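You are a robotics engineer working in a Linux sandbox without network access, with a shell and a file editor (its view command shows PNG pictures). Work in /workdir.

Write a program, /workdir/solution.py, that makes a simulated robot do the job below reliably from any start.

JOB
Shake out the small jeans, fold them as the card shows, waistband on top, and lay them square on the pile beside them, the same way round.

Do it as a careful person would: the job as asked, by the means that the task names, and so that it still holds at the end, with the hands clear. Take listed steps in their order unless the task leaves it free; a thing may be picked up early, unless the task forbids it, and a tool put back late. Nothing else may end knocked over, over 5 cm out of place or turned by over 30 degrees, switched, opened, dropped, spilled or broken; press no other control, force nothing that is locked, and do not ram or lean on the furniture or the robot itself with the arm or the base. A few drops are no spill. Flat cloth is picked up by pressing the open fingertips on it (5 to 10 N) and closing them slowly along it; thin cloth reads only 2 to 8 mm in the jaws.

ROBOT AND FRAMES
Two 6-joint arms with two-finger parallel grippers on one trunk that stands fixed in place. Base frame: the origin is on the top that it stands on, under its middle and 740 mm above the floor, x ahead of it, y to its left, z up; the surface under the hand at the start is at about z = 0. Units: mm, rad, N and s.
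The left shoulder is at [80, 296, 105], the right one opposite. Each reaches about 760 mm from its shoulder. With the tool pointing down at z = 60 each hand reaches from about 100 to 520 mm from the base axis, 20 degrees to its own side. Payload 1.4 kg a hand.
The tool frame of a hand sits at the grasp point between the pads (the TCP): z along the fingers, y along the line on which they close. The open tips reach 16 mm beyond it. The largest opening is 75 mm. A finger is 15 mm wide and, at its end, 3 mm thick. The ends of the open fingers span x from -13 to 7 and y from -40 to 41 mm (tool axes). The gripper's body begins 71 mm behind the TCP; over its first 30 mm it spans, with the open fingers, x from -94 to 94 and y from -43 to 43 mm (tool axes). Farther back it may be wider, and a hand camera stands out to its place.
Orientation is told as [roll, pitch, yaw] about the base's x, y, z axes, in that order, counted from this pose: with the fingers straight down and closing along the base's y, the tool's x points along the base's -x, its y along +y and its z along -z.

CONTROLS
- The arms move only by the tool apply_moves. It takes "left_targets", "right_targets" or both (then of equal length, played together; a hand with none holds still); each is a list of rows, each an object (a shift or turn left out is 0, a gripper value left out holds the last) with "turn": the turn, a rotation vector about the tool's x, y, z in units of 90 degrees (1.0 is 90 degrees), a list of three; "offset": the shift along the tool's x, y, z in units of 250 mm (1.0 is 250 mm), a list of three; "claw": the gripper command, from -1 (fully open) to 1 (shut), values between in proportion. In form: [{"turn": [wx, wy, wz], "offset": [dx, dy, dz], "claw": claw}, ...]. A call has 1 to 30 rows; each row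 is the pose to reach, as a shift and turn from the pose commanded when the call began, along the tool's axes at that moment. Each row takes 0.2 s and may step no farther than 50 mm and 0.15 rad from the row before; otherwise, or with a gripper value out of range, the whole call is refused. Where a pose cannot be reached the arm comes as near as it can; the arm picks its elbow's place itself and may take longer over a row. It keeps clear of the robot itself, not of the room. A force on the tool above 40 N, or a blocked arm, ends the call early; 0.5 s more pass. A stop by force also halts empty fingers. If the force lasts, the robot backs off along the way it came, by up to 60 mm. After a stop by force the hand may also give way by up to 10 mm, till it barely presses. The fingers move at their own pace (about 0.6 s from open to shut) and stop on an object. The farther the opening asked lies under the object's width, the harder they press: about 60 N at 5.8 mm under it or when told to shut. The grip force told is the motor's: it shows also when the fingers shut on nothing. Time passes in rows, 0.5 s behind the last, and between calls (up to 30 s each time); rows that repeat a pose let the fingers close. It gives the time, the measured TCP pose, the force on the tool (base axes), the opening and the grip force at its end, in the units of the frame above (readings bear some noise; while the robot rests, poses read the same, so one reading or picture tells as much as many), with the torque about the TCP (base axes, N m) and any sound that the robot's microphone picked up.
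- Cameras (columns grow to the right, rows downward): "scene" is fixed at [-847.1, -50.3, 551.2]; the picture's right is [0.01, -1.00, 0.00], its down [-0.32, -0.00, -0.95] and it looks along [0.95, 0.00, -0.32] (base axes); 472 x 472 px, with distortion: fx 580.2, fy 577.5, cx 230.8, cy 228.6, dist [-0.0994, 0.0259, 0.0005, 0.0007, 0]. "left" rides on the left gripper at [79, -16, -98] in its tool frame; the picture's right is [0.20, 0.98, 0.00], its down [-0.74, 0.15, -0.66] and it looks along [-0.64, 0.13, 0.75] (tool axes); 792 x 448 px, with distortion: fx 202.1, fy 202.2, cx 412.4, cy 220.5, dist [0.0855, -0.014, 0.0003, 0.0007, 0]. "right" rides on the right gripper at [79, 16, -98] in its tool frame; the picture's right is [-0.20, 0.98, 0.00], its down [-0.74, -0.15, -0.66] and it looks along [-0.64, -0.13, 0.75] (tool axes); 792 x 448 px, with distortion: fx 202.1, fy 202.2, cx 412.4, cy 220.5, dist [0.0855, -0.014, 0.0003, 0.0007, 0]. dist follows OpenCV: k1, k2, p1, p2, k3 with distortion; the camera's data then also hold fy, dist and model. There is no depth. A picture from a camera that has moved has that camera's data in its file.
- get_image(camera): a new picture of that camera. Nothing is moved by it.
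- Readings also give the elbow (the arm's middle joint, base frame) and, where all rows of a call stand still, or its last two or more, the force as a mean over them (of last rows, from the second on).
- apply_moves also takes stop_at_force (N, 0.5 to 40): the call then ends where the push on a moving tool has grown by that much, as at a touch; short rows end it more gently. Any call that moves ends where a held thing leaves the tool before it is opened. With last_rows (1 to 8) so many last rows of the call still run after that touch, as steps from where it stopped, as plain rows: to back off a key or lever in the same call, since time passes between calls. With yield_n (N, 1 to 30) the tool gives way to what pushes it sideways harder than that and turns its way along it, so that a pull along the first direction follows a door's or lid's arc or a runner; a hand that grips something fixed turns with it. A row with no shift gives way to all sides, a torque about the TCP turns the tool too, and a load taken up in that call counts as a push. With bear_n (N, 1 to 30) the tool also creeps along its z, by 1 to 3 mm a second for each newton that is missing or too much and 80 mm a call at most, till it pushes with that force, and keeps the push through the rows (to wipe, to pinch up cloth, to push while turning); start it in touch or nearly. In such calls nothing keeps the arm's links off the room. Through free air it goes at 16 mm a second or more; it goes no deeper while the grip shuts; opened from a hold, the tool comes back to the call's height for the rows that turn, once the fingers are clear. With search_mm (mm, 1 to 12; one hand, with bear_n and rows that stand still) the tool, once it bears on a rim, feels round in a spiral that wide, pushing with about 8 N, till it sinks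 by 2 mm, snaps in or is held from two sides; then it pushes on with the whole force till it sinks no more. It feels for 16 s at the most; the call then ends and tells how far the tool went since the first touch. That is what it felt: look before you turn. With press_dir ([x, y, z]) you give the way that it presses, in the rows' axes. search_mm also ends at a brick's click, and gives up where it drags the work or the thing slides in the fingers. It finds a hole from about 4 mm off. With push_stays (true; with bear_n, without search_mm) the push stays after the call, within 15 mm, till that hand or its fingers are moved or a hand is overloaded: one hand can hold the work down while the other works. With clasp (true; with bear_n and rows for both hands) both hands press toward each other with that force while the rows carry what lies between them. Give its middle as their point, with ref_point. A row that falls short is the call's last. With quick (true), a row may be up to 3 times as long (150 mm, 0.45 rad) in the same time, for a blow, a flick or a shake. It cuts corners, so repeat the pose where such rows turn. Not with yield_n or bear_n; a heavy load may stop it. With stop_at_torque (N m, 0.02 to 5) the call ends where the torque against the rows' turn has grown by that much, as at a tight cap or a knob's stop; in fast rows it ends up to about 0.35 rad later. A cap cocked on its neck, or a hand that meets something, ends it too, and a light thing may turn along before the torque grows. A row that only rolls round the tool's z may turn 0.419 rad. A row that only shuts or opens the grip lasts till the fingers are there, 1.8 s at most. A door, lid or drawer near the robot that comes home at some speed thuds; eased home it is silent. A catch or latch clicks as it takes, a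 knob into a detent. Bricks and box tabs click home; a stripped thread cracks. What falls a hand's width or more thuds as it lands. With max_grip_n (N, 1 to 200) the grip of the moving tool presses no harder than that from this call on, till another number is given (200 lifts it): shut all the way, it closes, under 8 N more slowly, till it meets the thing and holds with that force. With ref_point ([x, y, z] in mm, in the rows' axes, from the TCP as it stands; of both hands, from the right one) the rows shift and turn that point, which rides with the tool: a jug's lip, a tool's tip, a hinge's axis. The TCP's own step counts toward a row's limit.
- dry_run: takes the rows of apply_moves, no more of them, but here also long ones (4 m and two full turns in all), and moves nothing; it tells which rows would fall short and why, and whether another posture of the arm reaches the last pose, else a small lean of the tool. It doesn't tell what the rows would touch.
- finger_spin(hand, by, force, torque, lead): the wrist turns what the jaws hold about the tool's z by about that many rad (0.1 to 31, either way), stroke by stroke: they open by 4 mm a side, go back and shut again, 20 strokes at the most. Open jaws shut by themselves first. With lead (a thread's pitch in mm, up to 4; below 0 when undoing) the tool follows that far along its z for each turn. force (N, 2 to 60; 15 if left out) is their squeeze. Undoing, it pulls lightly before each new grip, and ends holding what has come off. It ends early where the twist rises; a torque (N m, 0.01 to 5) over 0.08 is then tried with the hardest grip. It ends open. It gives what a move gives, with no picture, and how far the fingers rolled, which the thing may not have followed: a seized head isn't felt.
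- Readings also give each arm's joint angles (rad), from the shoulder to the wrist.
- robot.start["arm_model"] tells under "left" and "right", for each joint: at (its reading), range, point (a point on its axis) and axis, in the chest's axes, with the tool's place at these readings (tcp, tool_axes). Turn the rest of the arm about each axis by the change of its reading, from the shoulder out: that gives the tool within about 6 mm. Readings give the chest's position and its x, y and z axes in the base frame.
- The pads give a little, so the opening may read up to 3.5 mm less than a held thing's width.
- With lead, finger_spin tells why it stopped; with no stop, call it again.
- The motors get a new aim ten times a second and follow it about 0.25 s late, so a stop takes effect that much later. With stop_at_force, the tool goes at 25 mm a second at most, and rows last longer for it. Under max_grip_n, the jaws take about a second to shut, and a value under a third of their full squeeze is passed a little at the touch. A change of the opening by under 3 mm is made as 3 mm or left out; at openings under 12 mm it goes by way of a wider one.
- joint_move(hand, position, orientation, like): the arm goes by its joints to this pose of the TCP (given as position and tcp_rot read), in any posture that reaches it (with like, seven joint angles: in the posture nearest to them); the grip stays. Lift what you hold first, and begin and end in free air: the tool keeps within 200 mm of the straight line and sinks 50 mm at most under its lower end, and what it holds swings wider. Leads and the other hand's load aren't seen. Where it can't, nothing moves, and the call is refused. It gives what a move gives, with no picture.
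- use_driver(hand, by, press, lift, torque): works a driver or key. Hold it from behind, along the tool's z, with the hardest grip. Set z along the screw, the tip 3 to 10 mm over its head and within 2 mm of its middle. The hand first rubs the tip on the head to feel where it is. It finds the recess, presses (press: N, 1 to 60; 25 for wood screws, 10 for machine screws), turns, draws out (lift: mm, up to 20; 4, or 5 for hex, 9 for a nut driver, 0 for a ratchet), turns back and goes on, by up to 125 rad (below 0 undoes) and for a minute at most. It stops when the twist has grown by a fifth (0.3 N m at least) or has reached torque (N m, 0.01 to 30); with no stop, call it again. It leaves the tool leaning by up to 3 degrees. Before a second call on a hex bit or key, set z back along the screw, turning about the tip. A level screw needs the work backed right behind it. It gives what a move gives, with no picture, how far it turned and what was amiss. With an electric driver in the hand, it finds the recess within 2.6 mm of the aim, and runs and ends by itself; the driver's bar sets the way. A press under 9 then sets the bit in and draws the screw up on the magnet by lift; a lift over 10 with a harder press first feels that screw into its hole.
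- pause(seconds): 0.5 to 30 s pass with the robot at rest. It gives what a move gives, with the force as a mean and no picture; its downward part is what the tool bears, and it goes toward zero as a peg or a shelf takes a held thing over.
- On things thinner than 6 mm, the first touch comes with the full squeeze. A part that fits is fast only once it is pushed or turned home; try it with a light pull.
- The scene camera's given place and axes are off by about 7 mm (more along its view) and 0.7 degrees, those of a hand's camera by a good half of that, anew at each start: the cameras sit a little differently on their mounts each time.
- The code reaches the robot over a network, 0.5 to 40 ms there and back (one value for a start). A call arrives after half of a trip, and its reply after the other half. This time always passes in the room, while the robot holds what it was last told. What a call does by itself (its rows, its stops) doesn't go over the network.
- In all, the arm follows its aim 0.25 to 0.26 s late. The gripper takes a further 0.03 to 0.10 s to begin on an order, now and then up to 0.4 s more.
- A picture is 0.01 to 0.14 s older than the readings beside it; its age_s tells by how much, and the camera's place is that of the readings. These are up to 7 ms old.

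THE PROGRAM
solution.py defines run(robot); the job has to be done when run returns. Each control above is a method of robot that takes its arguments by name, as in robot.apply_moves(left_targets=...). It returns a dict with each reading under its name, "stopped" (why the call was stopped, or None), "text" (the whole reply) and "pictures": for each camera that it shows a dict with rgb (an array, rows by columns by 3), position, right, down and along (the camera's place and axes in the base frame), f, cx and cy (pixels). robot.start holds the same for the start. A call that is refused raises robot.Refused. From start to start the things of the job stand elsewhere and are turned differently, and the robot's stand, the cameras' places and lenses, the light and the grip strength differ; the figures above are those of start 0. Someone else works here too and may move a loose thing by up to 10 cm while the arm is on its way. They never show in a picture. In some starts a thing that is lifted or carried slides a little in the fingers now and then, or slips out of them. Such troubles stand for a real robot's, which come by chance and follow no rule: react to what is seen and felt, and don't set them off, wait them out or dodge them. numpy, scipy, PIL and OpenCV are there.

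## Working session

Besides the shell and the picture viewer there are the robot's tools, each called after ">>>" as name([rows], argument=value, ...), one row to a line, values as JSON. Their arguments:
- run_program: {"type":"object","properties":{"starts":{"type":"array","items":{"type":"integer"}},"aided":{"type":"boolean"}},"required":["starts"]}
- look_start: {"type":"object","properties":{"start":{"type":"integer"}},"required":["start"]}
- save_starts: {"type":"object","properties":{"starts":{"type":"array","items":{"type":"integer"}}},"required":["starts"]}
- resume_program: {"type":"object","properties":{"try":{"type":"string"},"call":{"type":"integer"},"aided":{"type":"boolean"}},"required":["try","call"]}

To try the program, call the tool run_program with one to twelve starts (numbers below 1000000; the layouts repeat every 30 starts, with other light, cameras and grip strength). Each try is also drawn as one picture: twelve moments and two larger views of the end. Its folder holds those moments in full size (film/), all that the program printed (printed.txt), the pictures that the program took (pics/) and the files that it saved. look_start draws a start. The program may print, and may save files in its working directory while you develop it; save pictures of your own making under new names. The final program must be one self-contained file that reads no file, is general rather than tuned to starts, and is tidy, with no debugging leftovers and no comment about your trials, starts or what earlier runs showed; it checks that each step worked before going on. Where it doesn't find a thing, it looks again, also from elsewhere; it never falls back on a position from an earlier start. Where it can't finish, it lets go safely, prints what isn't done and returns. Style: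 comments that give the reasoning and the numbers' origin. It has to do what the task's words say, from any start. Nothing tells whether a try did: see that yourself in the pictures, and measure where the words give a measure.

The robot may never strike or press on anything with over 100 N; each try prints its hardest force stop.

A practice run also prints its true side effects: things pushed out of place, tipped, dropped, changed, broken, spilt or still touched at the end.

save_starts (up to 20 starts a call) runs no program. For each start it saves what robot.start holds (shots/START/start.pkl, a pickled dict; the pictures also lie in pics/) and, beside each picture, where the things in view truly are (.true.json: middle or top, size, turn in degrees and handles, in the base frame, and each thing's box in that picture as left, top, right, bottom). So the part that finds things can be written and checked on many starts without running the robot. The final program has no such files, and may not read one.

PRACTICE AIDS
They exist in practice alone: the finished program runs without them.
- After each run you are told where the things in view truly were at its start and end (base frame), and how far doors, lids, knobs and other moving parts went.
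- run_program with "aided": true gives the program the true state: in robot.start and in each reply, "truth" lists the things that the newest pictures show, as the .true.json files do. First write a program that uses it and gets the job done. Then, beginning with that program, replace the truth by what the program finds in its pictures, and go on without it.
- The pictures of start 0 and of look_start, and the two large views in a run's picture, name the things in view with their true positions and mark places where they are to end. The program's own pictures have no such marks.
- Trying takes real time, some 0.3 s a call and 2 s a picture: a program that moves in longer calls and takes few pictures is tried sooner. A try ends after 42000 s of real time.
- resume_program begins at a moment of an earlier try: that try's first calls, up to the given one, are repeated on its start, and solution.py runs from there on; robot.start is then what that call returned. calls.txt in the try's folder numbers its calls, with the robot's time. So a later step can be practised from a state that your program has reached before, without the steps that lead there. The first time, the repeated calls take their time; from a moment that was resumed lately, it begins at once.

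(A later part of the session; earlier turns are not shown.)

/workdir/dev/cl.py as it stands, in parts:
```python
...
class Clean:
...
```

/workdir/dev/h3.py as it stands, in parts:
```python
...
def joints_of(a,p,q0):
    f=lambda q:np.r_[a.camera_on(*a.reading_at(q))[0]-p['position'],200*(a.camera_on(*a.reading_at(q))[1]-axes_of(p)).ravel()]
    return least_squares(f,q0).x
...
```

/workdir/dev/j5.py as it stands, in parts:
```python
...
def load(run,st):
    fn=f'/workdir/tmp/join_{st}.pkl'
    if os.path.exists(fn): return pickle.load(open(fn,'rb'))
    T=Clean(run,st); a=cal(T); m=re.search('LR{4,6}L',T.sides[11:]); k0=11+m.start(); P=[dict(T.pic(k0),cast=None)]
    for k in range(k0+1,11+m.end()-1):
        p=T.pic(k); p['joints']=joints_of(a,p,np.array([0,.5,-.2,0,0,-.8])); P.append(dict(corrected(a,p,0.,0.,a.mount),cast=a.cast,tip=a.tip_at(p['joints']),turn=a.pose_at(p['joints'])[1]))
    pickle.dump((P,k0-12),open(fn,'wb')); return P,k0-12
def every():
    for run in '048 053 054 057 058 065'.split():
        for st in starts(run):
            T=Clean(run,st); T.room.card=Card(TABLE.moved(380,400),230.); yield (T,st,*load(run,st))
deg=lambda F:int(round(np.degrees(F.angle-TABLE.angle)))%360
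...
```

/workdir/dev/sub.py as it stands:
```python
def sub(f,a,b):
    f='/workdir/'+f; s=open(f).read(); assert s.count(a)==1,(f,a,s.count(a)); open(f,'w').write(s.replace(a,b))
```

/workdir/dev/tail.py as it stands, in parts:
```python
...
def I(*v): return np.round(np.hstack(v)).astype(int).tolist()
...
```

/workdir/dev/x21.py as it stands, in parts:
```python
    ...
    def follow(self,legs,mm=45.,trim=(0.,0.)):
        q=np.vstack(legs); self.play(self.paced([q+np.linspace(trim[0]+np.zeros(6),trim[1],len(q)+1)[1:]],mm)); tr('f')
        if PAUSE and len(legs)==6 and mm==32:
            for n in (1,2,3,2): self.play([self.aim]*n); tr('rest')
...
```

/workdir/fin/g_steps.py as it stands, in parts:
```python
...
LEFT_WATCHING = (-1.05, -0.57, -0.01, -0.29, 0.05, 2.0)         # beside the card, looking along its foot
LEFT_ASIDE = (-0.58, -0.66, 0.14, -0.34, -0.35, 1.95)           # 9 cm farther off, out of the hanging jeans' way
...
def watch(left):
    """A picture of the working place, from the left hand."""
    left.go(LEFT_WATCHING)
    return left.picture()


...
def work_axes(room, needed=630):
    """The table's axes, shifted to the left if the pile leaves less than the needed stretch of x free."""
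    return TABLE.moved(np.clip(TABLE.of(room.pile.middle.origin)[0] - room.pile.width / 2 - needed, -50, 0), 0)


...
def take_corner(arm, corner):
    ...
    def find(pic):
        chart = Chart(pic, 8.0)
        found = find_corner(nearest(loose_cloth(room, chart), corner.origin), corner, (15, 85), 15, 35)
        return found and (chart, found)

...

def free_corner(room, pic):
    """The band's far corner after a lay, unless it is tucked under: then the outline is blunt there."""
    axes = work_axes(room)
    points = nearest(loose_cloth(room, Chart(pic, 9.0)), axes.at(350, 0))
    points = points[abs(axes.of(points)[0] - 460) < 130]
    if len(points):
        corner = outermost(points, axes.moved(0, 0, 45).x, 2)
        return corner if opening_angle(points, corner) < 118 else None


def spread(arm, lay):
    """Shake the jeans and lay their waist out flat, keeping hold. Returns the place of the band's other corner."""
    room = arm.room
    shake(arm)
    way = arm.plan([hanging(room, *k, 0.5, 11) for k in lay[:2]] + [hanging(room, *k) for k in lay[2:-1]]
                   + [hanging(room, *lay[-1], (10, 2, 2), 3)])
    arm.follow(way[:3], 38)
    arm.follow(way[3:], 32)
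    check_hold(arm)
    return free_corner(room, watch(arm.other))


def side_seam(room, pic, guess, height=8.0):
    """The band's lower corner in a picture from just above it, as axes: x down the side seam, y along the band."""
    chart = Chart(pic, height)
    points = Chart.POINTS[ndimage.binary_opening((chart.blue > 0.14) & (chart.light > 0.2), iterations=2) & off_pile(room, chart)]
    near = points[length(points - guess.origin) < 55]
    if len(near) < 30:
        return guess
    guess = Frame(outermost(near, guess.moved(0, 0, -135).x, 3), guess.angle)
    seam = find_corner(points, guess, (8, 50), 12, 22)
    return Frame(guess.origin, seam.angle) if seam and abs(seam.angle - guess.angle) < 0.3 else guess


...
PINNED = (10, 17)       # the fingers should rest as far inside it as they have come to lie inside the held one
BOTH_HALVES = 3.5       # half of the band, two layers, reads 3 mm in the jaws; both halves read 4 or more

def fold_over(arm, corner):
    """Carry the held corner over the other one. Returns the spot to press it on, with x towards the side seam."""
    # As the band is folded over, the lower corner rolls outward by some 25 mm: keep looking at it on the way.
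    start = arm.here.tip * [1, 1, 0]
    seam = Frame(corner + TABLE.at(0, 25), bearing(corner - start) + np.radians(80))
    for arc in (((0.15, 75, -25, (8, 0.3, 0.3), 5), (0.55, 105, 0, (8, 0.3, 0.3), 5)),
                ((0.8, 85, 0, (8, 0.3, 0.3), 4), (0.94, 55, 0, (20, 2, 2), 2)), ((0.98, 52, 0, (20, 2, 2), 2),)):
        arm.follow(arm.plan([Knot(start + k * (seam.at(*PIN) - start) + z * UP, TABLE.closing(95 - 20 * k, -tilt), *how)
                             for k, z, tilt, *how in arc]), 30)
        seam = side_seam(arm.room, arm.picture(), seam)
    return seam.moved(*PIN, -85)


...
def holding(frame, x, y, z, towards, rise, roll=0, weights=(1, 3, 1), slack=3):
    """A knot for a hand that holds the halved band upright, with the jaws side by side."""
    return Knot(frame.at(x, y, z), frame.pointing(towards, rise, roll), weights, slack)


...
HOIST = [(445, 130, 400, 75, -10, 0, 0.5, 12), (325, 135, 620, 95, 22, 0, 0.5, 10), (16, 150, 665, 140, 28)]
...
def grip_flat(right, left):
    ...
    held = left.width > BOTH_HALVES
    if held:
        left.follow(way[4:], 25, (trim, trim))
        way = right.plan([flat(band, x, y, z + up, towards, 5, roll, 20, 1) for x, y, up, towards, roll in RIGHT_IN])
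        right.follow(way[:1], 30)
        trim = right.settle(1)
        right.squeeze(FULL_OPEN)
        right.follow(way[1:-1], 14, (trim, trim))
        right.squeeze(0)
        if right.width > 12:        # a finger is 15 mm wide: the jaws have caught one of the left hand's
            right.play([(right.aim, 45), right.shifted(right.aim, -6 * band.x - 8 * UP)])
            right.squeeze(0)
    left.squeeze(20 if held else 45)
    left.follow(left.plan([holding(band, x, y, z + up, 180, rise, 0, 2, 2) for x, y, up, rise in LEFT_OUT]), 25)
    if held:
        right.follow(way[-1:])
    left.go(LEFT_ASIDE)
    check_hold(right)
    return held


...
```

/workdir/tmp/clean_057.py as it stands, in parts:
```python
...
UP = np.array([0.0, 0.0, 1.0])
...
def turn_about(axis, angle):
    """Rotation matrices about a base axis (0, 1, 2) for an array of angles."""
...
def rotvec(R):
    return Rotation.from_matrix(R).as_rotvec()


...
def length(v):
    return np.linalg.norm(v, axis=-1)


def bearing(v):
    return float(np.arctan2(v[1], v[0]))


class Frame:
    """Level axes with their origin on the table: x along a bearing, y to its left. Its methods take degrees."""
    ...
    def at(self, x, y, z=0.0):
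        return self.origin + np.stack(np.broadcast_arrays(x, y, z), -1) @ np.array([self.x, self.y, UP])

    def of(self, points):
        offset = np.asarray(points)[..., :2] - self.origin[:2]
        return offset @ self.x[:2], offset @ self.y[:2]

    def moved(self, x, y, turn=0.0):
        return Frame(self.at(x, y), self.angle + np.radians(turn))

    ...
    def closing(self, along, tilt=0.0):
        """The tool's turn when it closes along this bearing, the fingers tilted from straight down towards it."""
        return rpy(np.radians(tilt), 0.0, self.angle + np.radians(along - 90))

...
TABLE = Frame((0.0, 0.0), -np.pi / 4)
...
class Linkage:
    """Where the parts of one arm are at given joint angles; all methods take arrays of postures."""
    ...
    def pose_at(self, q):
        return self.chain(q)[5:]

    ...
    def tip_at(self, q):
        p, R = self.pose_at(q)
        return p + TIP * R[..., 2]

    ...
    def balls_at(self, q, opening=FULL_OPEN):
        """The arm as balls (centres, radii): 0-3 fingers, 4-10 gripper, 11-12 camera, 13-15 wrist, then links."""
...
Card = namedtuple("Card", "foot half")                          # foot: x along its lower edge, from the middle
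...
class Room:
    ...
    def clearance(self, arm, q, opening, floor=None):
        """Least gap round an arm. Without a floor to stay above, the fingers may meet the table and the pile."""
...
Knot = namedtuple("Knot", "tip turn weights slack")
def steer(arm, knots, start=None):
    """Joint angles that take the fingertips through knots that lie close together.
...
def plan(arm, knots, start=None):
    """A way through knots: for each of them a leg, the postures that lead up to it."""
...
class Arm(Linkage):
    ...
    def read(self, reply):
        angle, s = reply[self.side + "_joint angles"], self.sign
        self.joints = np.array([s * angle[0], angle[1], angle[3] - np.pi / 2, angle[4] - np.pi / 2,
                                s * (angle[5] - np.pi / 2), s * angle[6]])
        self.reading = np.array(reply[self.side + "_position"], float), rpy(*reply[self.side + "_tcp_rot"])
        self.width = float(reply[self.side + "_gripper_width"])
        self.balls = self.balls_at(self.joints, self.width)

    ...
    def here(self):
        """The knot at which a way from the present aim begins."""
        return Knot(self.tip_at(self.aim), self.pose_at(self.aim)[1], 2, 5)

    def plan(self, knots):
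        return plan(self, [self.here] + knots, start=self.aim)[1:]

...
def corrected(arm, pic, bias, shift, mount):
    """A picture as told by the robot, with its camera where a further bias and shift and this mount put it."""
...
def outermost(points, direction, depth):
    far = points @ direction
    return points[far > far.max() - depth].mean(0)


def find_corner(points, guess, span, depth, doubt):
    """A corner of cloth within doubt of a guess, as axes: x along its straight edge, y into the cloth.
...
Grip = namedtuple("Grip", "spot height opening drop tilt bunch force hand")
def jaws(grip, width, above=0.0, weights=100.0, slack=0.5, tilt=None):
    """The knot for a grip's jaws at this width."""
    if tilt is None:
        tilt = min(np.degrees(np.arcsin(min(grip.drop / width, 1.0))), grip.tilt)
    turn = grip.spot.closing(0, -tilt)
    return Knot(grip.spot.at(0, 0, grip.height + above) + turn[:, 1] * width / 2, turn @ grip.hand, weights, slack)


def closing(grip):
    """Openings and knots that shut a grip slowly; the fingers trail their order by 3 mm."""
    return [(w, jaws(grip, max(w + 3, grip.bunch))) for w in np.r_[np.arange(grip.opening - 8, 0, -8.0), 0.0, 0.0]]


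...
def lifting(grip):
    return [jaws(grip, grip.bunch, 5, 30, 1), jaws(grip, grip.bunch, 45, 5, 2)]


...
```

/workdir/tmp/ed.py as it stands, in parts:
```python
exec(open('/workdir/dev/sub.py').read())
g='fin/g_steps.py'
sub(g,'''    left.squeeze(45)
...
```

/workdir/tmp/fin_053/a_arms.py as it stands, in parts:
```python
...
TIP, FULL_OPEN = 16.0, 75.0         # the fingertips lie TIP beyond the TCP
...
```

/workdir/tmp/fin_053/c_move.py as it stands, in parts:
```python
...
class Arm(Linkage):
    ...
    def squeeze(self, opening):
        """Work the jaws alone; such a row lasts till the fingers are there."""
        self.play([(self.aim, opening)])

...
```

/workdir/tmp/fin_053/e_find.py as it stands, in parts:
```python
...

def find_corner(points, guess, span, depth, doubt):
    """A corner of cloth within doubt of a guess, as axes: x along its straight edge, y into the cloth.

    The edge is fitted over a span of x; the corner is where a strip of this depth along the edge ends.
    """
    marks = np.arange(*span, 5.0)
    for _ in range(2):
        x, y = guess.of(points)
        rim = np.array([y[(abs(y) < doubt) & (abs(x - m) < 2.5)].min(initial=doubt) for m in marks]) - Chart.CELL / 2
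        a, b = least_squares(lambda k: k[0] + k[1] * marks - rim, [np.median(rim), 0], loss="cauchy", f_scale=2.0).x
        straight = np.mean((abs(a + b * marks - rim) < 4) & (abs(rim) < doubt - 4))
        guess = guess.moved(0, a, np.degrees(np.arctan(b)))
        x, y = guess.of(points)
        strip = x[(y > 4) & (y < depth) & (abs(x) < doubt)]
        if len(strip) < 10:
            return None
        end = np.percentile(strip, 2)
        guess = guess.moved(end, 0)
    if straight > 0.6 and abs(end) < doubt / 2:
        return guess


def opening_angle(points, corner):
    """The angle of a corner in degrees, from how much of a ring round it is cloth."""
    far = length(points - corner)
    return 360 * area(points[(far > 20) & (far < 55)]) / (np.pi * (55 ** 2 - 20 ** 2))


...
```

View /workdir/tmp/a.png

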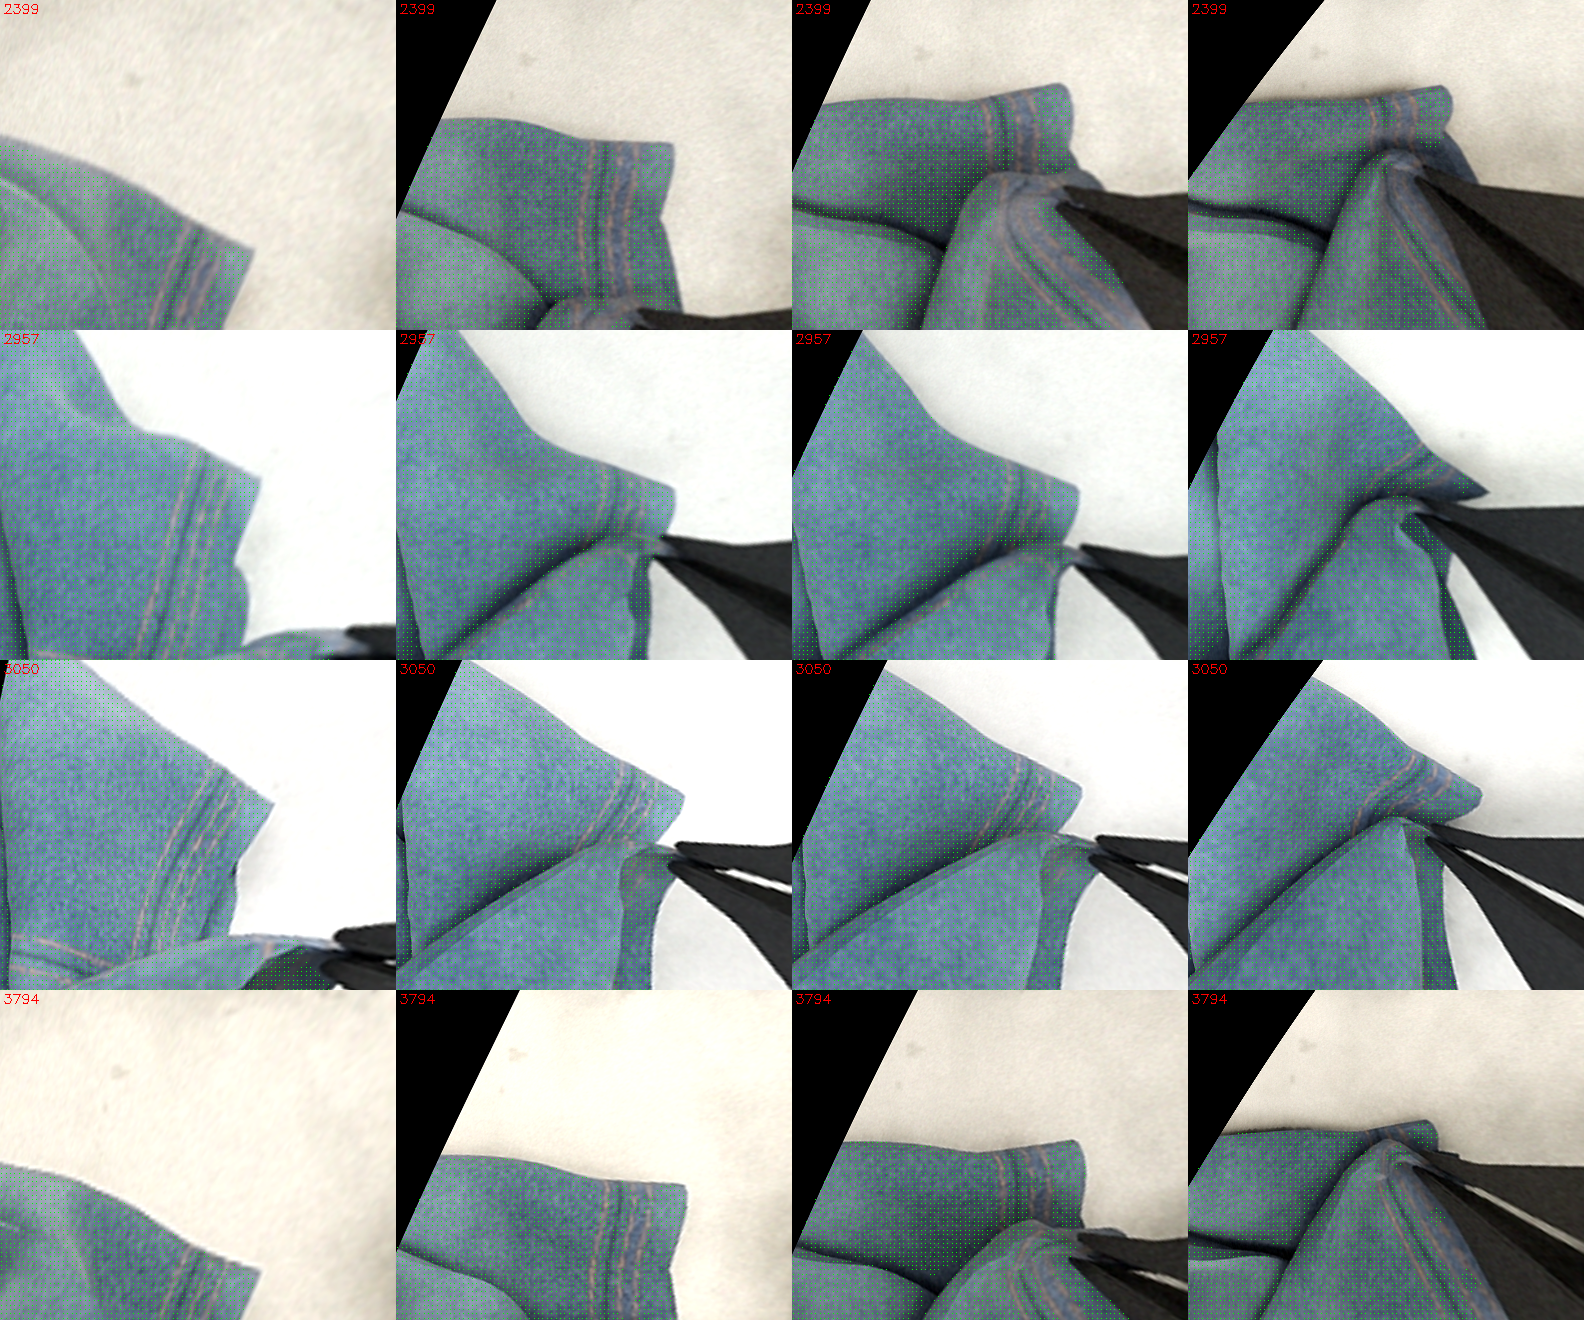

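```bash
cd /workdir && cp -r fin tmp/fin_057 && python3 - <<'EOF'
exec(open('dev/sub.py').read())
sub('fin/g_steps.py','''    guess = Frame(outermost(near, guess.moved(0, 0, -135).x, 3), guess.angle)
    seam = find_corner(points, guess, (8, 50), 12, 22)
    return Frame(guess.origin, seam.angle) if seam and abs(seam.angle - guess.angle) < 0.3 else guess
''','''    corner = Frame(outermost(near, guess.moved(0, 0, -130).x, 3), guess.angle)
    # On a ring round the corner, the cloth begins at the seam. 45 mm down, the hip has flared out by 5 degrees.
    x, y = corner.of(points[abs(length(points - corner.origin) - 45) < 5])
    angles = np.degrees(np.arctan2(y, x)[x > abs(y)])
    return corner.moved(0, 0, np.clip(np.percentile(angles, 1) + 5, -25, 25)) if len(angles) else corner
''')
sub('fin/g_steps.py','the lower corner rolls outward by some 25 mm: keep looking','the lower corner rolls outward by some 25 mm and swivels: keep looking')
EOF
cat > dev/j9.py <<'EOF'
exec(open('/workdir/dev/j5.py').read().rsplit("if __name__",1)[0])
O={}; exec(open('/workdir/tmp/clean_057.py').read(),O); old=O['side_seam']
E=[]
for T,st,P,lay in every():
    ax=work_axes(T.room); pin=P[4]; W=Frame(pin['tip'],bearing(pin['turn'][:,1])).moved(0,0,90); end=side_seam(T.room,pin,W.moved(-10,-17),pin['tip'][2]+2); e0=old(T.room,pin,W.moved(-10,-17),pin['tip'][2]+2)
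    start=ax.at(470,-170)
    tgt=start+(P[1]['tip']*[1,1,0]-start)/.55; a=bearing(tgt-start)+np.radians(78); s0=Frame(tgt,a).moved(-16,-16)
    o=[s0]; n=[s0]
    for p in P[1:4]: o.append(old(T.room,p,o[-1])); n.append(side_seam(T.room,p,n[-1]))
    E.append((st,deg(n[-1])+5-deg(W),deg(n[-1])-deg(end),*o[-1].of(n[-1].origin),*e0.of(end.origin),*Frame(start,TABLE.angle).of(s0.origin-TABLE.at(0,25)),*Frame(start,TABLE.angle).of(n[1].origin)))
E=np.array(E); print(np.percentile(E[:,1:],[0,5,25,50,75,95,100],axis=0)); print(E[abs(E[:,1])>6])
EOF
python3 dev/j9.py
cat > dev/k1.py <<'EOF'
exec(open('/workdir/dev/j5.py').read().rsplit("if __name__",1)[0])
D=pickle.load(open('tmp/res_3794.pkl','rb')); T=Clean('065',3794); T.room.card=Card(Frame(*D['card']),230.); l=Linkage('left'); l.bias,l.shift,l.mount,l.cast=D['lcal']
for k in(12,18,25,26,27,28):
    p=T.pic(k); p['joints']=joints_of(l,p,np.array(LEFT_WATCHING)); c=free_corner(T.room,dict(corrected(l,p,0.,0.,l.mount),cast=l.cast))
    print(k,c is not None and I(work_axes(T.room).moved(470,-170).of(c)))
R=Linkage('right'); R.room=T.room; R.other=l; l.balls=l.balls_at(np.array(LEFT_WATCHING),14.)
for x,y,an in((490,70,160),(500,130,175),(500,130,190),(500,150,198),(520,110,190),(470,140,195)):
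    spot=TABLE.moved(x,y,an-90); grip=Grip(spot, 8, 48, 6, 22, 11, 6, np.eye(3))
    q0=steer(R,[Knot(spot.origin+52*UP,TABLE.closing(75),(20,2,2),2)],np.array([0,.5,-.2,0,0,-.8]))[0]
    K=[jaws(grip,4,tilt=0),jaws(grip,45,tilt=-9),jaws(grip,48,tilt=0),jaws(grip,48),*[k for _,k in closing(grip)],*lifting(grip)]
    q=steer(R,K,q0); print((x,y,an),'gap',I(T.room.clearance(R,q,12.).min()),'tip',length(R.tip_at(q)-[k.tip for k in K]).max().round(1),'turn',I([np.degrees(length(rotvec(r.T@k.turn))) for r,k in zip(R.pose_at(q)[1],K)]),q[0].round(2))
    l.balls=l.balls_at(np.array(LEFT_ASIDE),14.); here=Knot(R.tip_at(q[-1]),R.pose_at(q[-1])[1],2,5)
    away = Knot(here.tip + TABLE.at(-30, -8, 100), TABLE.closing(85, -15) @ turn_about(1, np.radians(-27)), 0.5, 8)
    w=plan(R,[here,away]+[holding(TABLE,*k) for k in HOIST],start=q[-1]); print('   ',[k[-1].round(1).tolist() for k in w[1:]])
EOF
python3 dev/k1.py
```

```text
[[ -9.  -10.   -1.7 -31.    0.   -0.9   6.9 183.6   7.5 217. ]
 [  0.   -4.   -0.4  -3.    0.   -0.8  12.8 188.5  17.7 219. ]
 [  1.   -0.8   0.1  -0.8   0.   -0.3  23.5 195.7  35.7 224.1]
 [  2.    4.    0.6  -0.4   0.4  -0.1  32.4 203.2  44.3 228.2]
 [  5.    7.8   1.1  -0.    0.7   0.   47.5 207.2  56.  232.9]
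 [ 31.8  12.8   4.2   0.1   1.    0.1  53.7 214.1  68.9 243.8]
 [ 38.   18.   35.    0.7   1.4   0.2  60.5 217.6  82.3 256.6]]
[[1686.    28.    -1.     3.9   -3.     0.3   -0.6   53.5  205.7   61.   233.3]
 [1717.    15.     5.    -1.     0.7    0.     0.    29.2  205.3   59.7  223.6]
 [1748.    33.     3.     5.7   -2.8    0.9   -0.8   57.2  205.5   82.3  238. ]
 [2337.     8.     4.     0.     0.     0.6   -0.2   35.1  208.9   44.1  247. ]
 [2399.    38.     8.    35.   -31.     0.9   -0.8   50.7  217.6   66.6  256.6]
 [2461.     9.     0.     0.     0.     0.     0.    40.5  195.1   39.7  225.6]
 [2771.     7.     1.    -0.4    0.1    0.4    0.1   32.7  201.6   56.3  218.4]
 [2802.    14.    -3.     1.2   -0.4    0.2   -0.4   20.1  213.9   53.8  224.4]
 [3081.    13.     8.     0.     0.     0.     0.    28.5  206.5   29.3  232. ]
 [3143.    26.    -4.     1.    -0.8    0.9   -0.8   52.5  192.6   64.1  237.2]
 [3329.    26.     4.     3.3   -2.5    0.4   -0.    49.8  205.2   60.2  241. ]
 [3360.    -9.     4.     0.     0.     0.1    0.2   10.9  195.9   35.7  217. ]
 [3515.    36.     6.     4.3   -3.7    0.9   -0.9   51.2  208.    60.6  244.6]
 [3639.     8.    -4.     0.     0.     1.2   -0.4   25.1  215.4   44.6  220.6]
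 [3732.    26.    -4.     0.9   -1.     0.7   -0.7   53.7  210.7   73.1  239.7]
 [3794.    34.     4.     3.8   -2.6    0.     0.    53.   193.    72.8  244. ]]
12 [61, 202]
18 [18, 100]
25 False
26 False
27 False
28 [-128, 254]
(490, 70, 160) gap [7] tip 0.1 turn [0, 1, 1, 5, 4, 4, 5, 6, 7, 7, 7, 6, 6] [-0.1  0.4  0.2 -0.6  0.   1. ]
    [[0.2, 0.2, -0.1, -0.2, 0.3, 0.9], [0.1, -0.3, -0.1, -0.8, -0.2, 0.0], [0.3, -0.3, -0.4, -1.2, -0.4, 0.2], [1.2, -0.0, -0.7, -1.4, -0.4, 0.2]]
(500, 130, 175) gap [6] tip 0.1 turn [1, 1, 2, 1, 1, 1, 2, 3, 5, 5, 5, 6, 11] [ 0.   0.6 -0.1 -0.5  0.   0.9]
    [[0.2, 0.3, -0.3, -0.2, 0.3, 0.9], [0.1, -0.3, -0.2, -0.8, -0.2, 0.0], [0.3, -0.3, -0.4, -1.2, -0.4, 0.2], [1.2, -0.0, -0.7, -1.4, -0.4, 0.2]]
(500, 130, 190) gap [7] tip 0.1 turn [2, 1, 0, 0, 0, 0, 0, 2, 3, 3, 3, 3, 8] [ 0.1  0.6 -0.1 -0.5  0.   0.7]
    [[0.3, 0.3, -0.3, -0.2, 0.4, 0.8], [0.1, -0.3, -0.2, -0.8, -0.2, 0.0], [0.3, -0.3, -0.4, -1.2, -0.4, 0.2], [1.2, -0.0, -0.7, -1.4, -0.4, 0.2]]
(500, 150, 198) gap [11] tip 0.1 turn [0, 1, 0, 1, 0, 0, 0, 2, 3, 4, 4, 4, 9] [ 0.1  0.7 -0.3 -0.4  0.   0.6]
    [[0.3, 0.4, -0.4, -0.2, 0.4, 0.8], [0.1, -0.3, -0.2, -0.8, -0.2, 0.0], [0.3, -0.3, -0.4, -1.2, -0.4, 0.2], [1.2, -0.0, -0.7, -1.4, -0.4, 0.2]]
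(520, 110, 190) gap [6] tip 0.1 turn [9, 9, 8, 7, 7, 7, 7, 6, 6, 6, 6, 5, 8] [ 0.   0.5 -0.  -0.6  0.1  0.6]
    [[0.2, 0.3, -0.3, -0.2, 0.4, 0.7], [0.1, -0.3, -0.1, -0.8, -0.2, 0.0], [0.3, -0.3, -0.4, -1.2, -0.4, 0.2], [1.2, -0.0, -0.7, -1.4, -0.4, 0.2]]
(470, 140, 195) gap [12] tip 0.0 turn [0, 1, 0, 0, 0, 0, 0, 0, 1, 1, 1, 2, 7] [ 0.1  0.6 -0.1 -0.5 -0.   0.6]
    [[0.3, 0.3, -0.3, -0.2, 0.3, 0.9], [0.1, -0.3, -0.2, -0.8, -0.2, 0.0], [0.3, -0.3, -0.4, -1.2, -0.4, 0.2], [1.2, -0.0, -0.7, -1.4, -0.4, 0.2]]
```

```bash
cd /workdir && python3 - <<'EOF'
exec(open('dev/sub.py').read())
f='fin/g_steps.py'
sub(f,'flared out by 5 degrees','flared out by 4 degrees')
sub(f,'np.percentile(angles, 1) + 5,','np.percentile(angles, 1) + 4,')
sub(f,'''def free_corner(room, pic):
    """The band's far corner after a lay, unless it is tucked under: then the outline is blunt there."""
''','''def free_corner(room, pic, hand):
    """The band's far corner after a lay, 205 mm from the hand, unless it is tucked under: then the outline is blunt there."""
''')
sub(f,'''        return corner if opening_angle(points, corner) < 118 else None
''','''        if abs(length((corner - hand)[:2]) - 205) < 50 and opening_angle(points, corner) < 118:
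            return corner
''')
sub(f,'free_corner(room, watch(arm.other))','free_corner(room, watch(arm.other), arm.tip)')
sub(f,'''            right.squeeze(0)
    left.squeeze(20''','''            right.squeeze(0)
        elif right.width > 6.5:     # lying flat, the halves read 5 mm: an edge is pleated, so go back and come in again
            right.squeeze(FULL_OPEN)
            right.follow([leg[-1:] for leg in way[3:0:-1] + way[2:-1]], 14, (trim, trim))
            right.squeeze(0)
    left.squeeze(20''')
sub(f,"BOTH_HALVES = 3.5       # half of the band, two layers, reads 3 mm in the jaws; both halves read 4 or more","BOTH_HALVES = 3.5       # half of the band, two layers, reads 3 mm when flat in the jaws; both halves read 4 or more")
sub(f,"corner, (15, 85), 15, 35)","corner)")
sub('fin/e_find.py','def find_corner(points, guess, span, depth, doubt):','def find_corner(points, guess, span=(15, 85), depth=15, doubt=35):')
EOF
cat dev/x19.py; dev/mk.sh tail x19
```

```text
wrap(Arm,'squeeze',lambda r,a,w:(log('SQ',a.side,w,a.width),snap('sq','left','right') if a.side=='right' else None)[3:] or None)
def after_run(): log('END',REC[-1]['truth'])
_inspect=inspect
def inspect(a):
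    try: _inspect(a)
    except Trouble as t: print(t)
wrap(G,'side_seam',lambda r,room,pic,g,*h:log('OFF' if h else 'SEAM',show(r),I(g.of(r.origin))))
```

>>> run_program(starts=[1686,1748,2399,3143,3329,3515,3732,3794,3453,1779,2306,3112], aided=true)

```text
start 1686: the program ran to its end; ended at 212 s after 143 calls; force stops 0; side effects: none; picture: runs/068_start1686/film.png
truly, at the start (base frame, mm): small jeans middle [215.0, -147.0, 19.0], its own corners (two of the hem, then the upper outer ends) [[260.0, -434.0, 10.0], [313.0, -160.0, 5.0], [302.0, -166.0, 8.0], [200.0, -107.0, 2.0]], the middle of its top edge [279.0, -73.0, 3.0], 39% lying open; folded small jeans middle [494.0, -481.0, 64.0], turned -45.0 degrees; folded small jeans middle [484.0, -484.0, 39.0], turned -44.0 degrees; folded small jeans middle [495.0, -481.0, 13.0], turned -46.0 degrees; jeans folding card middle [449.0, 6.0, 133.0], turned -49.0 degrees
truly, at the end (base frame, mm): small jeans middle [498.0, -482.0, 93.0], its own corners (two of the hem, then the upper outer ends) [[437.0, -494.0, 79.0], [426.0, -502.0, 79.0], [552.0, -380.0, 107.0], [541.0, -391.0, 99.0]], the middle of its top edge [627.0, -450.0, 86.0], 22% lying open; folded small jeans middle [494.0, -481.0, 64.0], turned -45.0 degrees; folded small jeans middle [484.0, -484.0, 39.0], turned -44.0 degrees; folded small jeans middle [495.0, -481.0, 13.0], turned -46.0 degrees; jeans folding card middle [449.0, 6.0, 133.0], turned -49.0 degrees

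start 1748: the program ran to its end; ended at 220 s after 152 calls; force stops 0; side effects: none; picture: runs/068_start1748/film.png
truly, at the start (base frame, mm): small jeans middle [217.0, -124.0, 19.0], its own corners (two of the hem, then the upper outer ends) [[230.0, -415.0, 10.0], [313.0, -148.0, 5.0], [301.0, -153.0, 8.0], [206.0, -82.0, 2.0]], the middle of its top edge [288.0, -58.0, 3.0], 39% lying open; folded small jeans middle [529.0, -516.0, 64.0], turned -45.0 degrees; folded small jeans middle [520.0, -519.0, 39.0], turned -44.0 degrees; jeans folding card middle [588.0, -82.0, 133.0], turned -44.0 degrees; folded small jeans middle [531.0, -516.0, 13.0], turned -46.0 degrees
truly, at the end (base frame, mm): small jeans middle [521.0, -520.0, 93.0], its own corners (two of the hem, then the upper outer ends) [[455.0, -509.0, 79.0], [443.0, -524.0, 80.0], [581.0, -419.0, 122.0], [579.0, -438.0, 103.0]], the middle of its top edge [652.0, -493.0, 94.0], 22% lying open; folded small jeans middle [529.0, -516.0, 64.0], turned -45.0 degrees; folded small jeans middle [520.0, -519.0, 39.0], turned -44.0 degrees; folded small jeans middle [531.0, -516.0, 13.0], turned -46.0 degrees

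start 2399: the program ran to its end; ended at 274 s after 181 calls; force stops 0; side effects: none; picture: runs/068_start2399/film.png
truly, at the start (base frame, mm): small jeans middle [236.0, -154.0, 19.0], its own corners (two of the hem, then the upper outer ends) [[158.0, -435.0, 10.0], [319.0, -207.0, 5.0], [307.0, -208.0, 8.0], [239.0, -111.0, 2.0]], the middle of its top edge [324.0, -114.0, 3.0], 39% lying open; folded small jeans middle [494.0, -481.0, 64.0], turned -45.0 degrees; folded small jeans middle [484.0, -484.0, 39.0], turned -44.0 degrees; jeans folding card middle [394.0, 41.0, 133.0], turned -39.0 degrees; folded small jeans middle [495.0, -481.0, 13.0], turned -46.0 degrees
truly, at the end (base frame, mm): small jeans middle [500.0, -479.0, 92.0], its own corners (two of the hem, then the upper outer ends) [[411.0, -499.0, 82.0], [415.0, -518.0, 79.0], [532.0, -364.0, 113.0], [545.0, -372.0, 94.0]], the middle of its top edge [624.0, -430.0, 108.0], 21% lying open; folded small jeans middle [494.0, -481.0, 64.0], turned -45.0 degrees; folded small jeans middle [484.0, -484.0, 39.0], turned -44.0 degrees; folded small jeans middle [495.0, -481.0, 13.0], turned -46.0 degrees; jeans folding card middle [394.0, 41.0, 133.0], turned -39.0 degrees

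start 3143: the program ran to its end; ended at 245 s after 160 calls; force stops 0; side effects: none; picture: runs/068_start3143/film.png
truly, at the start (base frame, mm): small jeans middle [217.0, -116.0, 19.0], its own corners (two of the hem, then the upper outer ends) [[184.0, -405.0, 10.0], [308.0, -154.0, 5.0], [296.0, -157.0, 8.0], [213.0, -73.0, 2.0]], the middle of its top edge [298.0, -62.0, 3.0], 39% lying open; folded small jeans middle [494.0, -481.0, 64.0], turned -45.0 degrees; folded small jeans middle [484.0, -484.0, 39.0], turned -44.0 degrees; jeans folding card middle [556.0, -111.0, 133.0], turned -32.0 degrees; folded small jeans middle [495.0, -481.0, 13.0], turned -46.0 degrees
truly, at the end (base frame, mm): small jeans middle [505.0, -478.0, 92.0], its own corners (two of the hem, then the upper outer ends) [[436.0, -490.0, 79.0], [435.0, -497.0, 81.0], [548.0, -367.0, 118.0], [545.0, -377.0, 98.0]], the middle of its top edge [631.0, -433.0, 103.0], 22% lying open; folded small jeans middle [494.0, -481.0, 64.0], turned -45.0 degrees; folded small jeans middle [484.0, -484.0, 39.0], turned -44.0 degrees; folded small jeans middle [495.0, -481.0, 13.0], turned -46.0 degrees

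start 3329: the program ran to its end; ended at 213 s after 145 calls; force stops 0; side effects: none; picture: runs/068_start3329/film.png
truly, at the start (base frame, mm): small jeans middle [236.0, -154.0, 19.0], its own corners (two of the hem, then the upper outer ends) [[158.0, -435.0, 10.0], [319.0, -207.0, 5.0], [307.0, -208.0, 8.0], [239.0, -111.0, 2.0]], the middle of its top edge [324.0, -114.0, 3.0], 39% lying open; folded small jeans middle [494.0, -481.0, 64.0], turned -45.0 degrees; folded small jeans middle [484.0, -484.0, 39.0], turned -44.0 degrees; jeans folding card middle [394.0, 41.0, 133.0], turned -39.0 degrees; folded small jeans middle [495.0, -481.0, 13.0], turned -46.0 degrees
truly, at the end (base frame, mm): small jeans middle [494.0, -484.0, 92.0], its own corners (two of the hem, then the upper outer ends) [[427.0, -484.0, 79.0], [430.0, -509.0, 79.0], [545.0, -381.0, 107.0], [536.0, -393.0, 99.0]], the middle of its top edge [625.0, -453.0, 90.0], 21% lying open; folded small jeans middle [494.0, -481.0, 64.0], turned -45.0 degrees; folded small jeans middle [484.0, -484.0, 39.0], turned -44.0 degrees; folded small jeans middle [495.0, -481.0, 13.0], turned -46.0 degrees; jeans folding card middle [394.0, 41.0, 133.0], turned -39.0 degrees

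start 3515: the program ran to its end; ended at 221 s after 149 calls; force stops 0; side effects: none; picture: runs/068_start3515/film.png
truly, at the start (base frame, mm): small jeans middle [214.0, -103.0, 19.0], its own corners (two of the hem, then the upper outer ends) [[251.0, -392.0, 10.0], [312.0, -119.0, 5.0], [301.0, -125.0, 8.0], [200.0, -63.0, 2.0]], the middle of its top edge [280.0, -31.0, 3.0], 39% lying open; folded small jeans middle [494.0, -481.0, 64.0], turned -45.0 degrees; folded small jeans middle [484.0, -484.0, 39.0], turned -44.0 degrees; folded small jeans middle [495.0, -481.0, 13.0], turned -46.0 degrees; jeans folding card middle [491.0, -3.0, 133.0], turned -49.0 degrees
truly, at the end (base frame, mm): small jeans middle [489.0, -478.0, 91.0], its own corners (two of the hem, then the upper outer ends) [[422.0, -490.0, 79.0], [434.0, -471.0, 82.0], [539.0, -378.0, 110.0], [521.0, -382.0, 103.0]], the middle of its top edge [618.0, -446.0, 89.0], 23% lying open; folded small jeans middle [494.0, -481.0, 64.0], turned -45.0 degrees; folded small jeans middle [484.0, -484.0, 39.0], turned -44.0 degrees; folded small jeans middle [495.0, -481.0, 13.0], turned -46.0 degrees; jeans folding card middle [491.0, -3.0, 133.0], turned -49.0 degrees

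start 3732: the program ran to its end; ended at 235 s after 153 calls; force stops 0; side effects: none; picture: runs/068_start3732/film.png
truly, at the start (base frame, mm): small jeans middle [217.0, -128.0, 19.0], its own corners (two of the hem, then the upper outer ends) [[225.0, -419.0, 10.0], [312.0, -153.0, 5.0], [301.0, -158.0, 8.0], [207.0, -86.0, 2.0]], the middle of its top edge [290.0, -63.0, 3.0], 39% lying open; folded small jeans middle [529.0, -516.0, 64.0], turned -45.0 degrees; folded small jeans middle [520.0, -519.0, 39.0], turned -44.0 degrees; folded small jeans middle [531.0, -516.0, 13.0], turned -46.0 degrees; jeans folding card middle [578.0, -46.0, 133.0], turned -45.0 degrees
truly, at the end (base frame, mm): small jeans middle [531.0, -519.0, 92.0], its own corners (two of the hem, then the upper outer ends) [[457.0, -525.0, 84.0], [466.0, -540.0, 82.0], [581.0, -416.0, 109.0], [571.0, -418.0, 101.0]], the middle of its top edge [662.0, -488.0, 101.0], 23% lying open; folded small jeans middle [530.0, -516.0, 64.0], turned -45.0 degrees; folded small jeans middle [520.0, -519.0, 39.0], turned -44.0 degrees; folded small jeans middle [531.0, -516.0, 13.0], turned -46.0 degrees

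start 3794: the program ran to its end; ended at 223 s after 155 calls; force stops 0; side effects: none; picture: runs/068_start3794/film.png
truly, at the start (base frame, mm): small jeans middle [220.0, -109.0, 19.0], its own corners (two of the hem, then the upper outer ends) [[117.0, -382.0, 10.0], [299.0, -169.0, 5.0], [286.0, -169.0, 8.0], [226.0, -67.0, 2.0]], the middle of its top edge [311.0, -77.0, 3.0], 39% lying open; folded small jeans middle [494.0, -481.0, 64.0], turned -45.0 degrees; folded small jeans middle [484.0, -484.0, 39.0], turned -44.0 degrees; folded small jeans middle [495.0, -481.0, 13.0], turned -46.0 degrees; jeans folding card middle [475.0, -13.0, 133.0], turned -44.0 degrees
truly, at the end (base frame, mm): small jeans middle [505.0, -476.0, 91.0], its own corners (two of the hem, then the upper outer ends) [[421.0, -478.0, 82.0], [433.0, -494.0, 81.0], [544.0, -375.0, 114.0], [538.0, -364.0, 106.0]], the middle of its top edge [633.0, -435.0, 88.0], 23% lying open; folded small jeans middle [494.0, -481.0, 64.0], turned -45.0 degrees; folded small jeans middle [484.0, -484.0, 39.0], turned -44.0 degrees; folded small jeans middle [495.0, -481.0, 13.0], turned -46.0 degrees; jeans folding card middle [475.0, -13.0, 133.0], turned -44.0 degrees

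start 3453: the program ran to its end; ended at 216 s after 147 calls; force stops 0; side effects: none; picture: runs/068_start3453/film.png
truly, at the start (base frame, mm): small jeans middle [235.0, -140.0, 19.0], its own corners (two of the hem, then the upper outer ends) [[274.0, -428.0, 10.0], [332.0, -155.0, 5.0], [322.0, -161.0, 8.0], [221.0, -99.0, 2.0]], the middle of its top edge [300.0, -68.0, 3.0], 39% lying open; folded small jeans middle [494.0, -481.0, 64.0], turned -45.0 degrees; folded small jeans middle [484.0, -484.0, 39.0], turned -44.0 degrees; folded small jeans middle [495.0, -481.0, 13.0], turned -46.0 degrees; jeans folding card middle [386.0, 21.0, 133.0], turned -43.0 degrees
truly, at the end (base frame, mm): small jeans middle [505.0, -470.0, 91.0], its own corners (two of the hem, then the upper outer ends) [[445.0, -470.0, 79.0], [467.0, -460.0, 83.0], [565.0, -371.0, 114.0], [546.0, -377.0, 103.0]], the middle of its top edge [633.0, -445.0, 84.0], 23% lying open; folded small jeans middle [494.0, -481.0, 64.0], turned -45.0 degrees; folded small jeans middle [484.0, -484.0, 39.0], turned -44.0 degrees; folded small jeans middle [495.0, -481.0, 13.0], turned -46.0 degrees; jeans folding card middle [391.0, 27.0, 133.0], turned -42.0 degrees

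start 1779: the program ran to its end; ended at 239 s after 161 calls; force stops 0; side effects: none; picture: runs/068_start1779/film.png
truly, at the start (base frame, mm): small jeans middle [249.0, -150.0, 19.0], its own corners (two of the hem, then the upper outer ends) [[153.0, -425.0, 10.0], [329.0, -208.0, 5.0], [317.0, -208.0, 8.0], [255.0, -108.0, 2.0]], the middle of its top edge [340.0, -115.0, 3.0], 39% lying open; folded small jeans middle [494.0, -481.0, 64.0], turned -45.0 degrees; folded small jeans middle [484.0, -484.0, 39.0], turned -44.0 degrees; folded small jeans middle [495.0, -481.0, 13.0], turned -46.0 degrees; jeans folding card middle [442.0, 65.0, 133.0], turned -44.0 degrees
truly, at the end (base frame, mm): small jeans middle [495.0, -482.0, 92.0], its own corners (two of the hem, then the upper outer ends) [[422.0, -492.0, 85.0], [426.0, -504.0, 80.0], [558.0, -389.0, 108.0], [540.0, -392.0, 99.0]], the middle of its top edge [626.0, -453.0, 85.0], 23% lying open; folded small jeans middle [494.0, -481.0, 64.0], turned -45.0 degrees; folded small jeans middle [484.0, -484.0, 39.0], turned -44.0 degrees; folded small jeans middle [495.0, -481.0, 13.0], turned -46.0 degrees; jeans folding card middle [442.0, 65.0, 133.0], turned -44.0 degrees

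start 2306: the program ran to its end; ended at 301 s after 198 calls; force stops 0; side effects: none; picture: runs/068_start2306/film.png
truly, at the start (base frame, mm): small jeans middle [200.0, -177.0, 19.0], its own corners (two of the hem, then the upper outer ends) [[151.0, -464.0, 10.0], [288.0, -220.0, 5.0], [276.0, -223.0, 8.0], [198.0, -134.0, 2.0]], the middle of its top edge [283.0, -127.0, 3.0], 39% lying open; folded small jeans middle [494.0, -481.0, 64.0], turned -45.0 degrees; folded small jeans middle [484.0, -484.0, 39.0], turned -44.0 degrees; folded small jeans middle [495.0, -481.0, 13.0], turned -46.0 degrees; jeans folding card middle [545.0, -67.0, 133.0], turned -41.0 degrees
truly, at the end (base frame, mm): small jeans middle [487.0, -482.0, 91.0], its own corners (two of the hem, then the upper outer ends) [[423.0, -495.0, 84.0], [428.0, -505.0, 82.0], [530.0, -381.0, 111.0], [531.0, -389.0, 99.0]], the middle of its top edge [606.0, -466.0, 109.0], 23% lying open; folded small jeans middle [494.0, -481.0, 64.0], turned -45.0 degrees; folded small jeans middle [484.0, -484.0, 39.0], turned -44.0 degrees; folded small jeans middle [495.0, -481.0, 13.0], turned -46.0 degrees

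start 3112: the program ran to its end; ended at 233 s after 158 calls; force stops 0; side effects: none; picture: runs/068_start3112/film.png
truly, at the start (base frame, mm): small jeans middle [228.0, -111.0, 19.0], its own corners (two of the hem, then the upper outer ends) [[234.0, -402.0, 10.0], [323.0, -138.0, 5.0], [312.0, -142.0, 8.0], [219.0, -70.0, 2.0]], the middle of its top edge [301.0, -47.0, 3.0], 39% lying open; folded small jeans middle [494.0, -481.0, 64.0], turned -45.0 degrees; folded small jeans middle [484.0, -484.0, 39.0], turned -44.0 degrees; jeans folding card middle [532.0, -91.0, 133.0], turned -49.0 degrees; folded small jeans middle [495.0, -481.0, 13.0], turned -46.0 degrees
truly, at the end (base frame, mm): small jeans middle [499.0, -476.0, 92.0], its own corners (two of the hem, then the upper outer ends) [[421.0, -481.0, 79.0], [428.0, -486.0, 83.0], [550.0, -380.0, 110.0], [542.0, -381.0, 99.0]], the middle of its top edge [627.0, -450.0, 99.0], 23% lying open; folded small jeans middle [494.0, -481.0, 64.0], turned -45.0 degrees; folded small jeans middle [484.0, -484.0, 39.0], turned -44.0 degrees; folded small jeans middle [495.0, -481.0, 13.0], turned -46.0 degrees
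```

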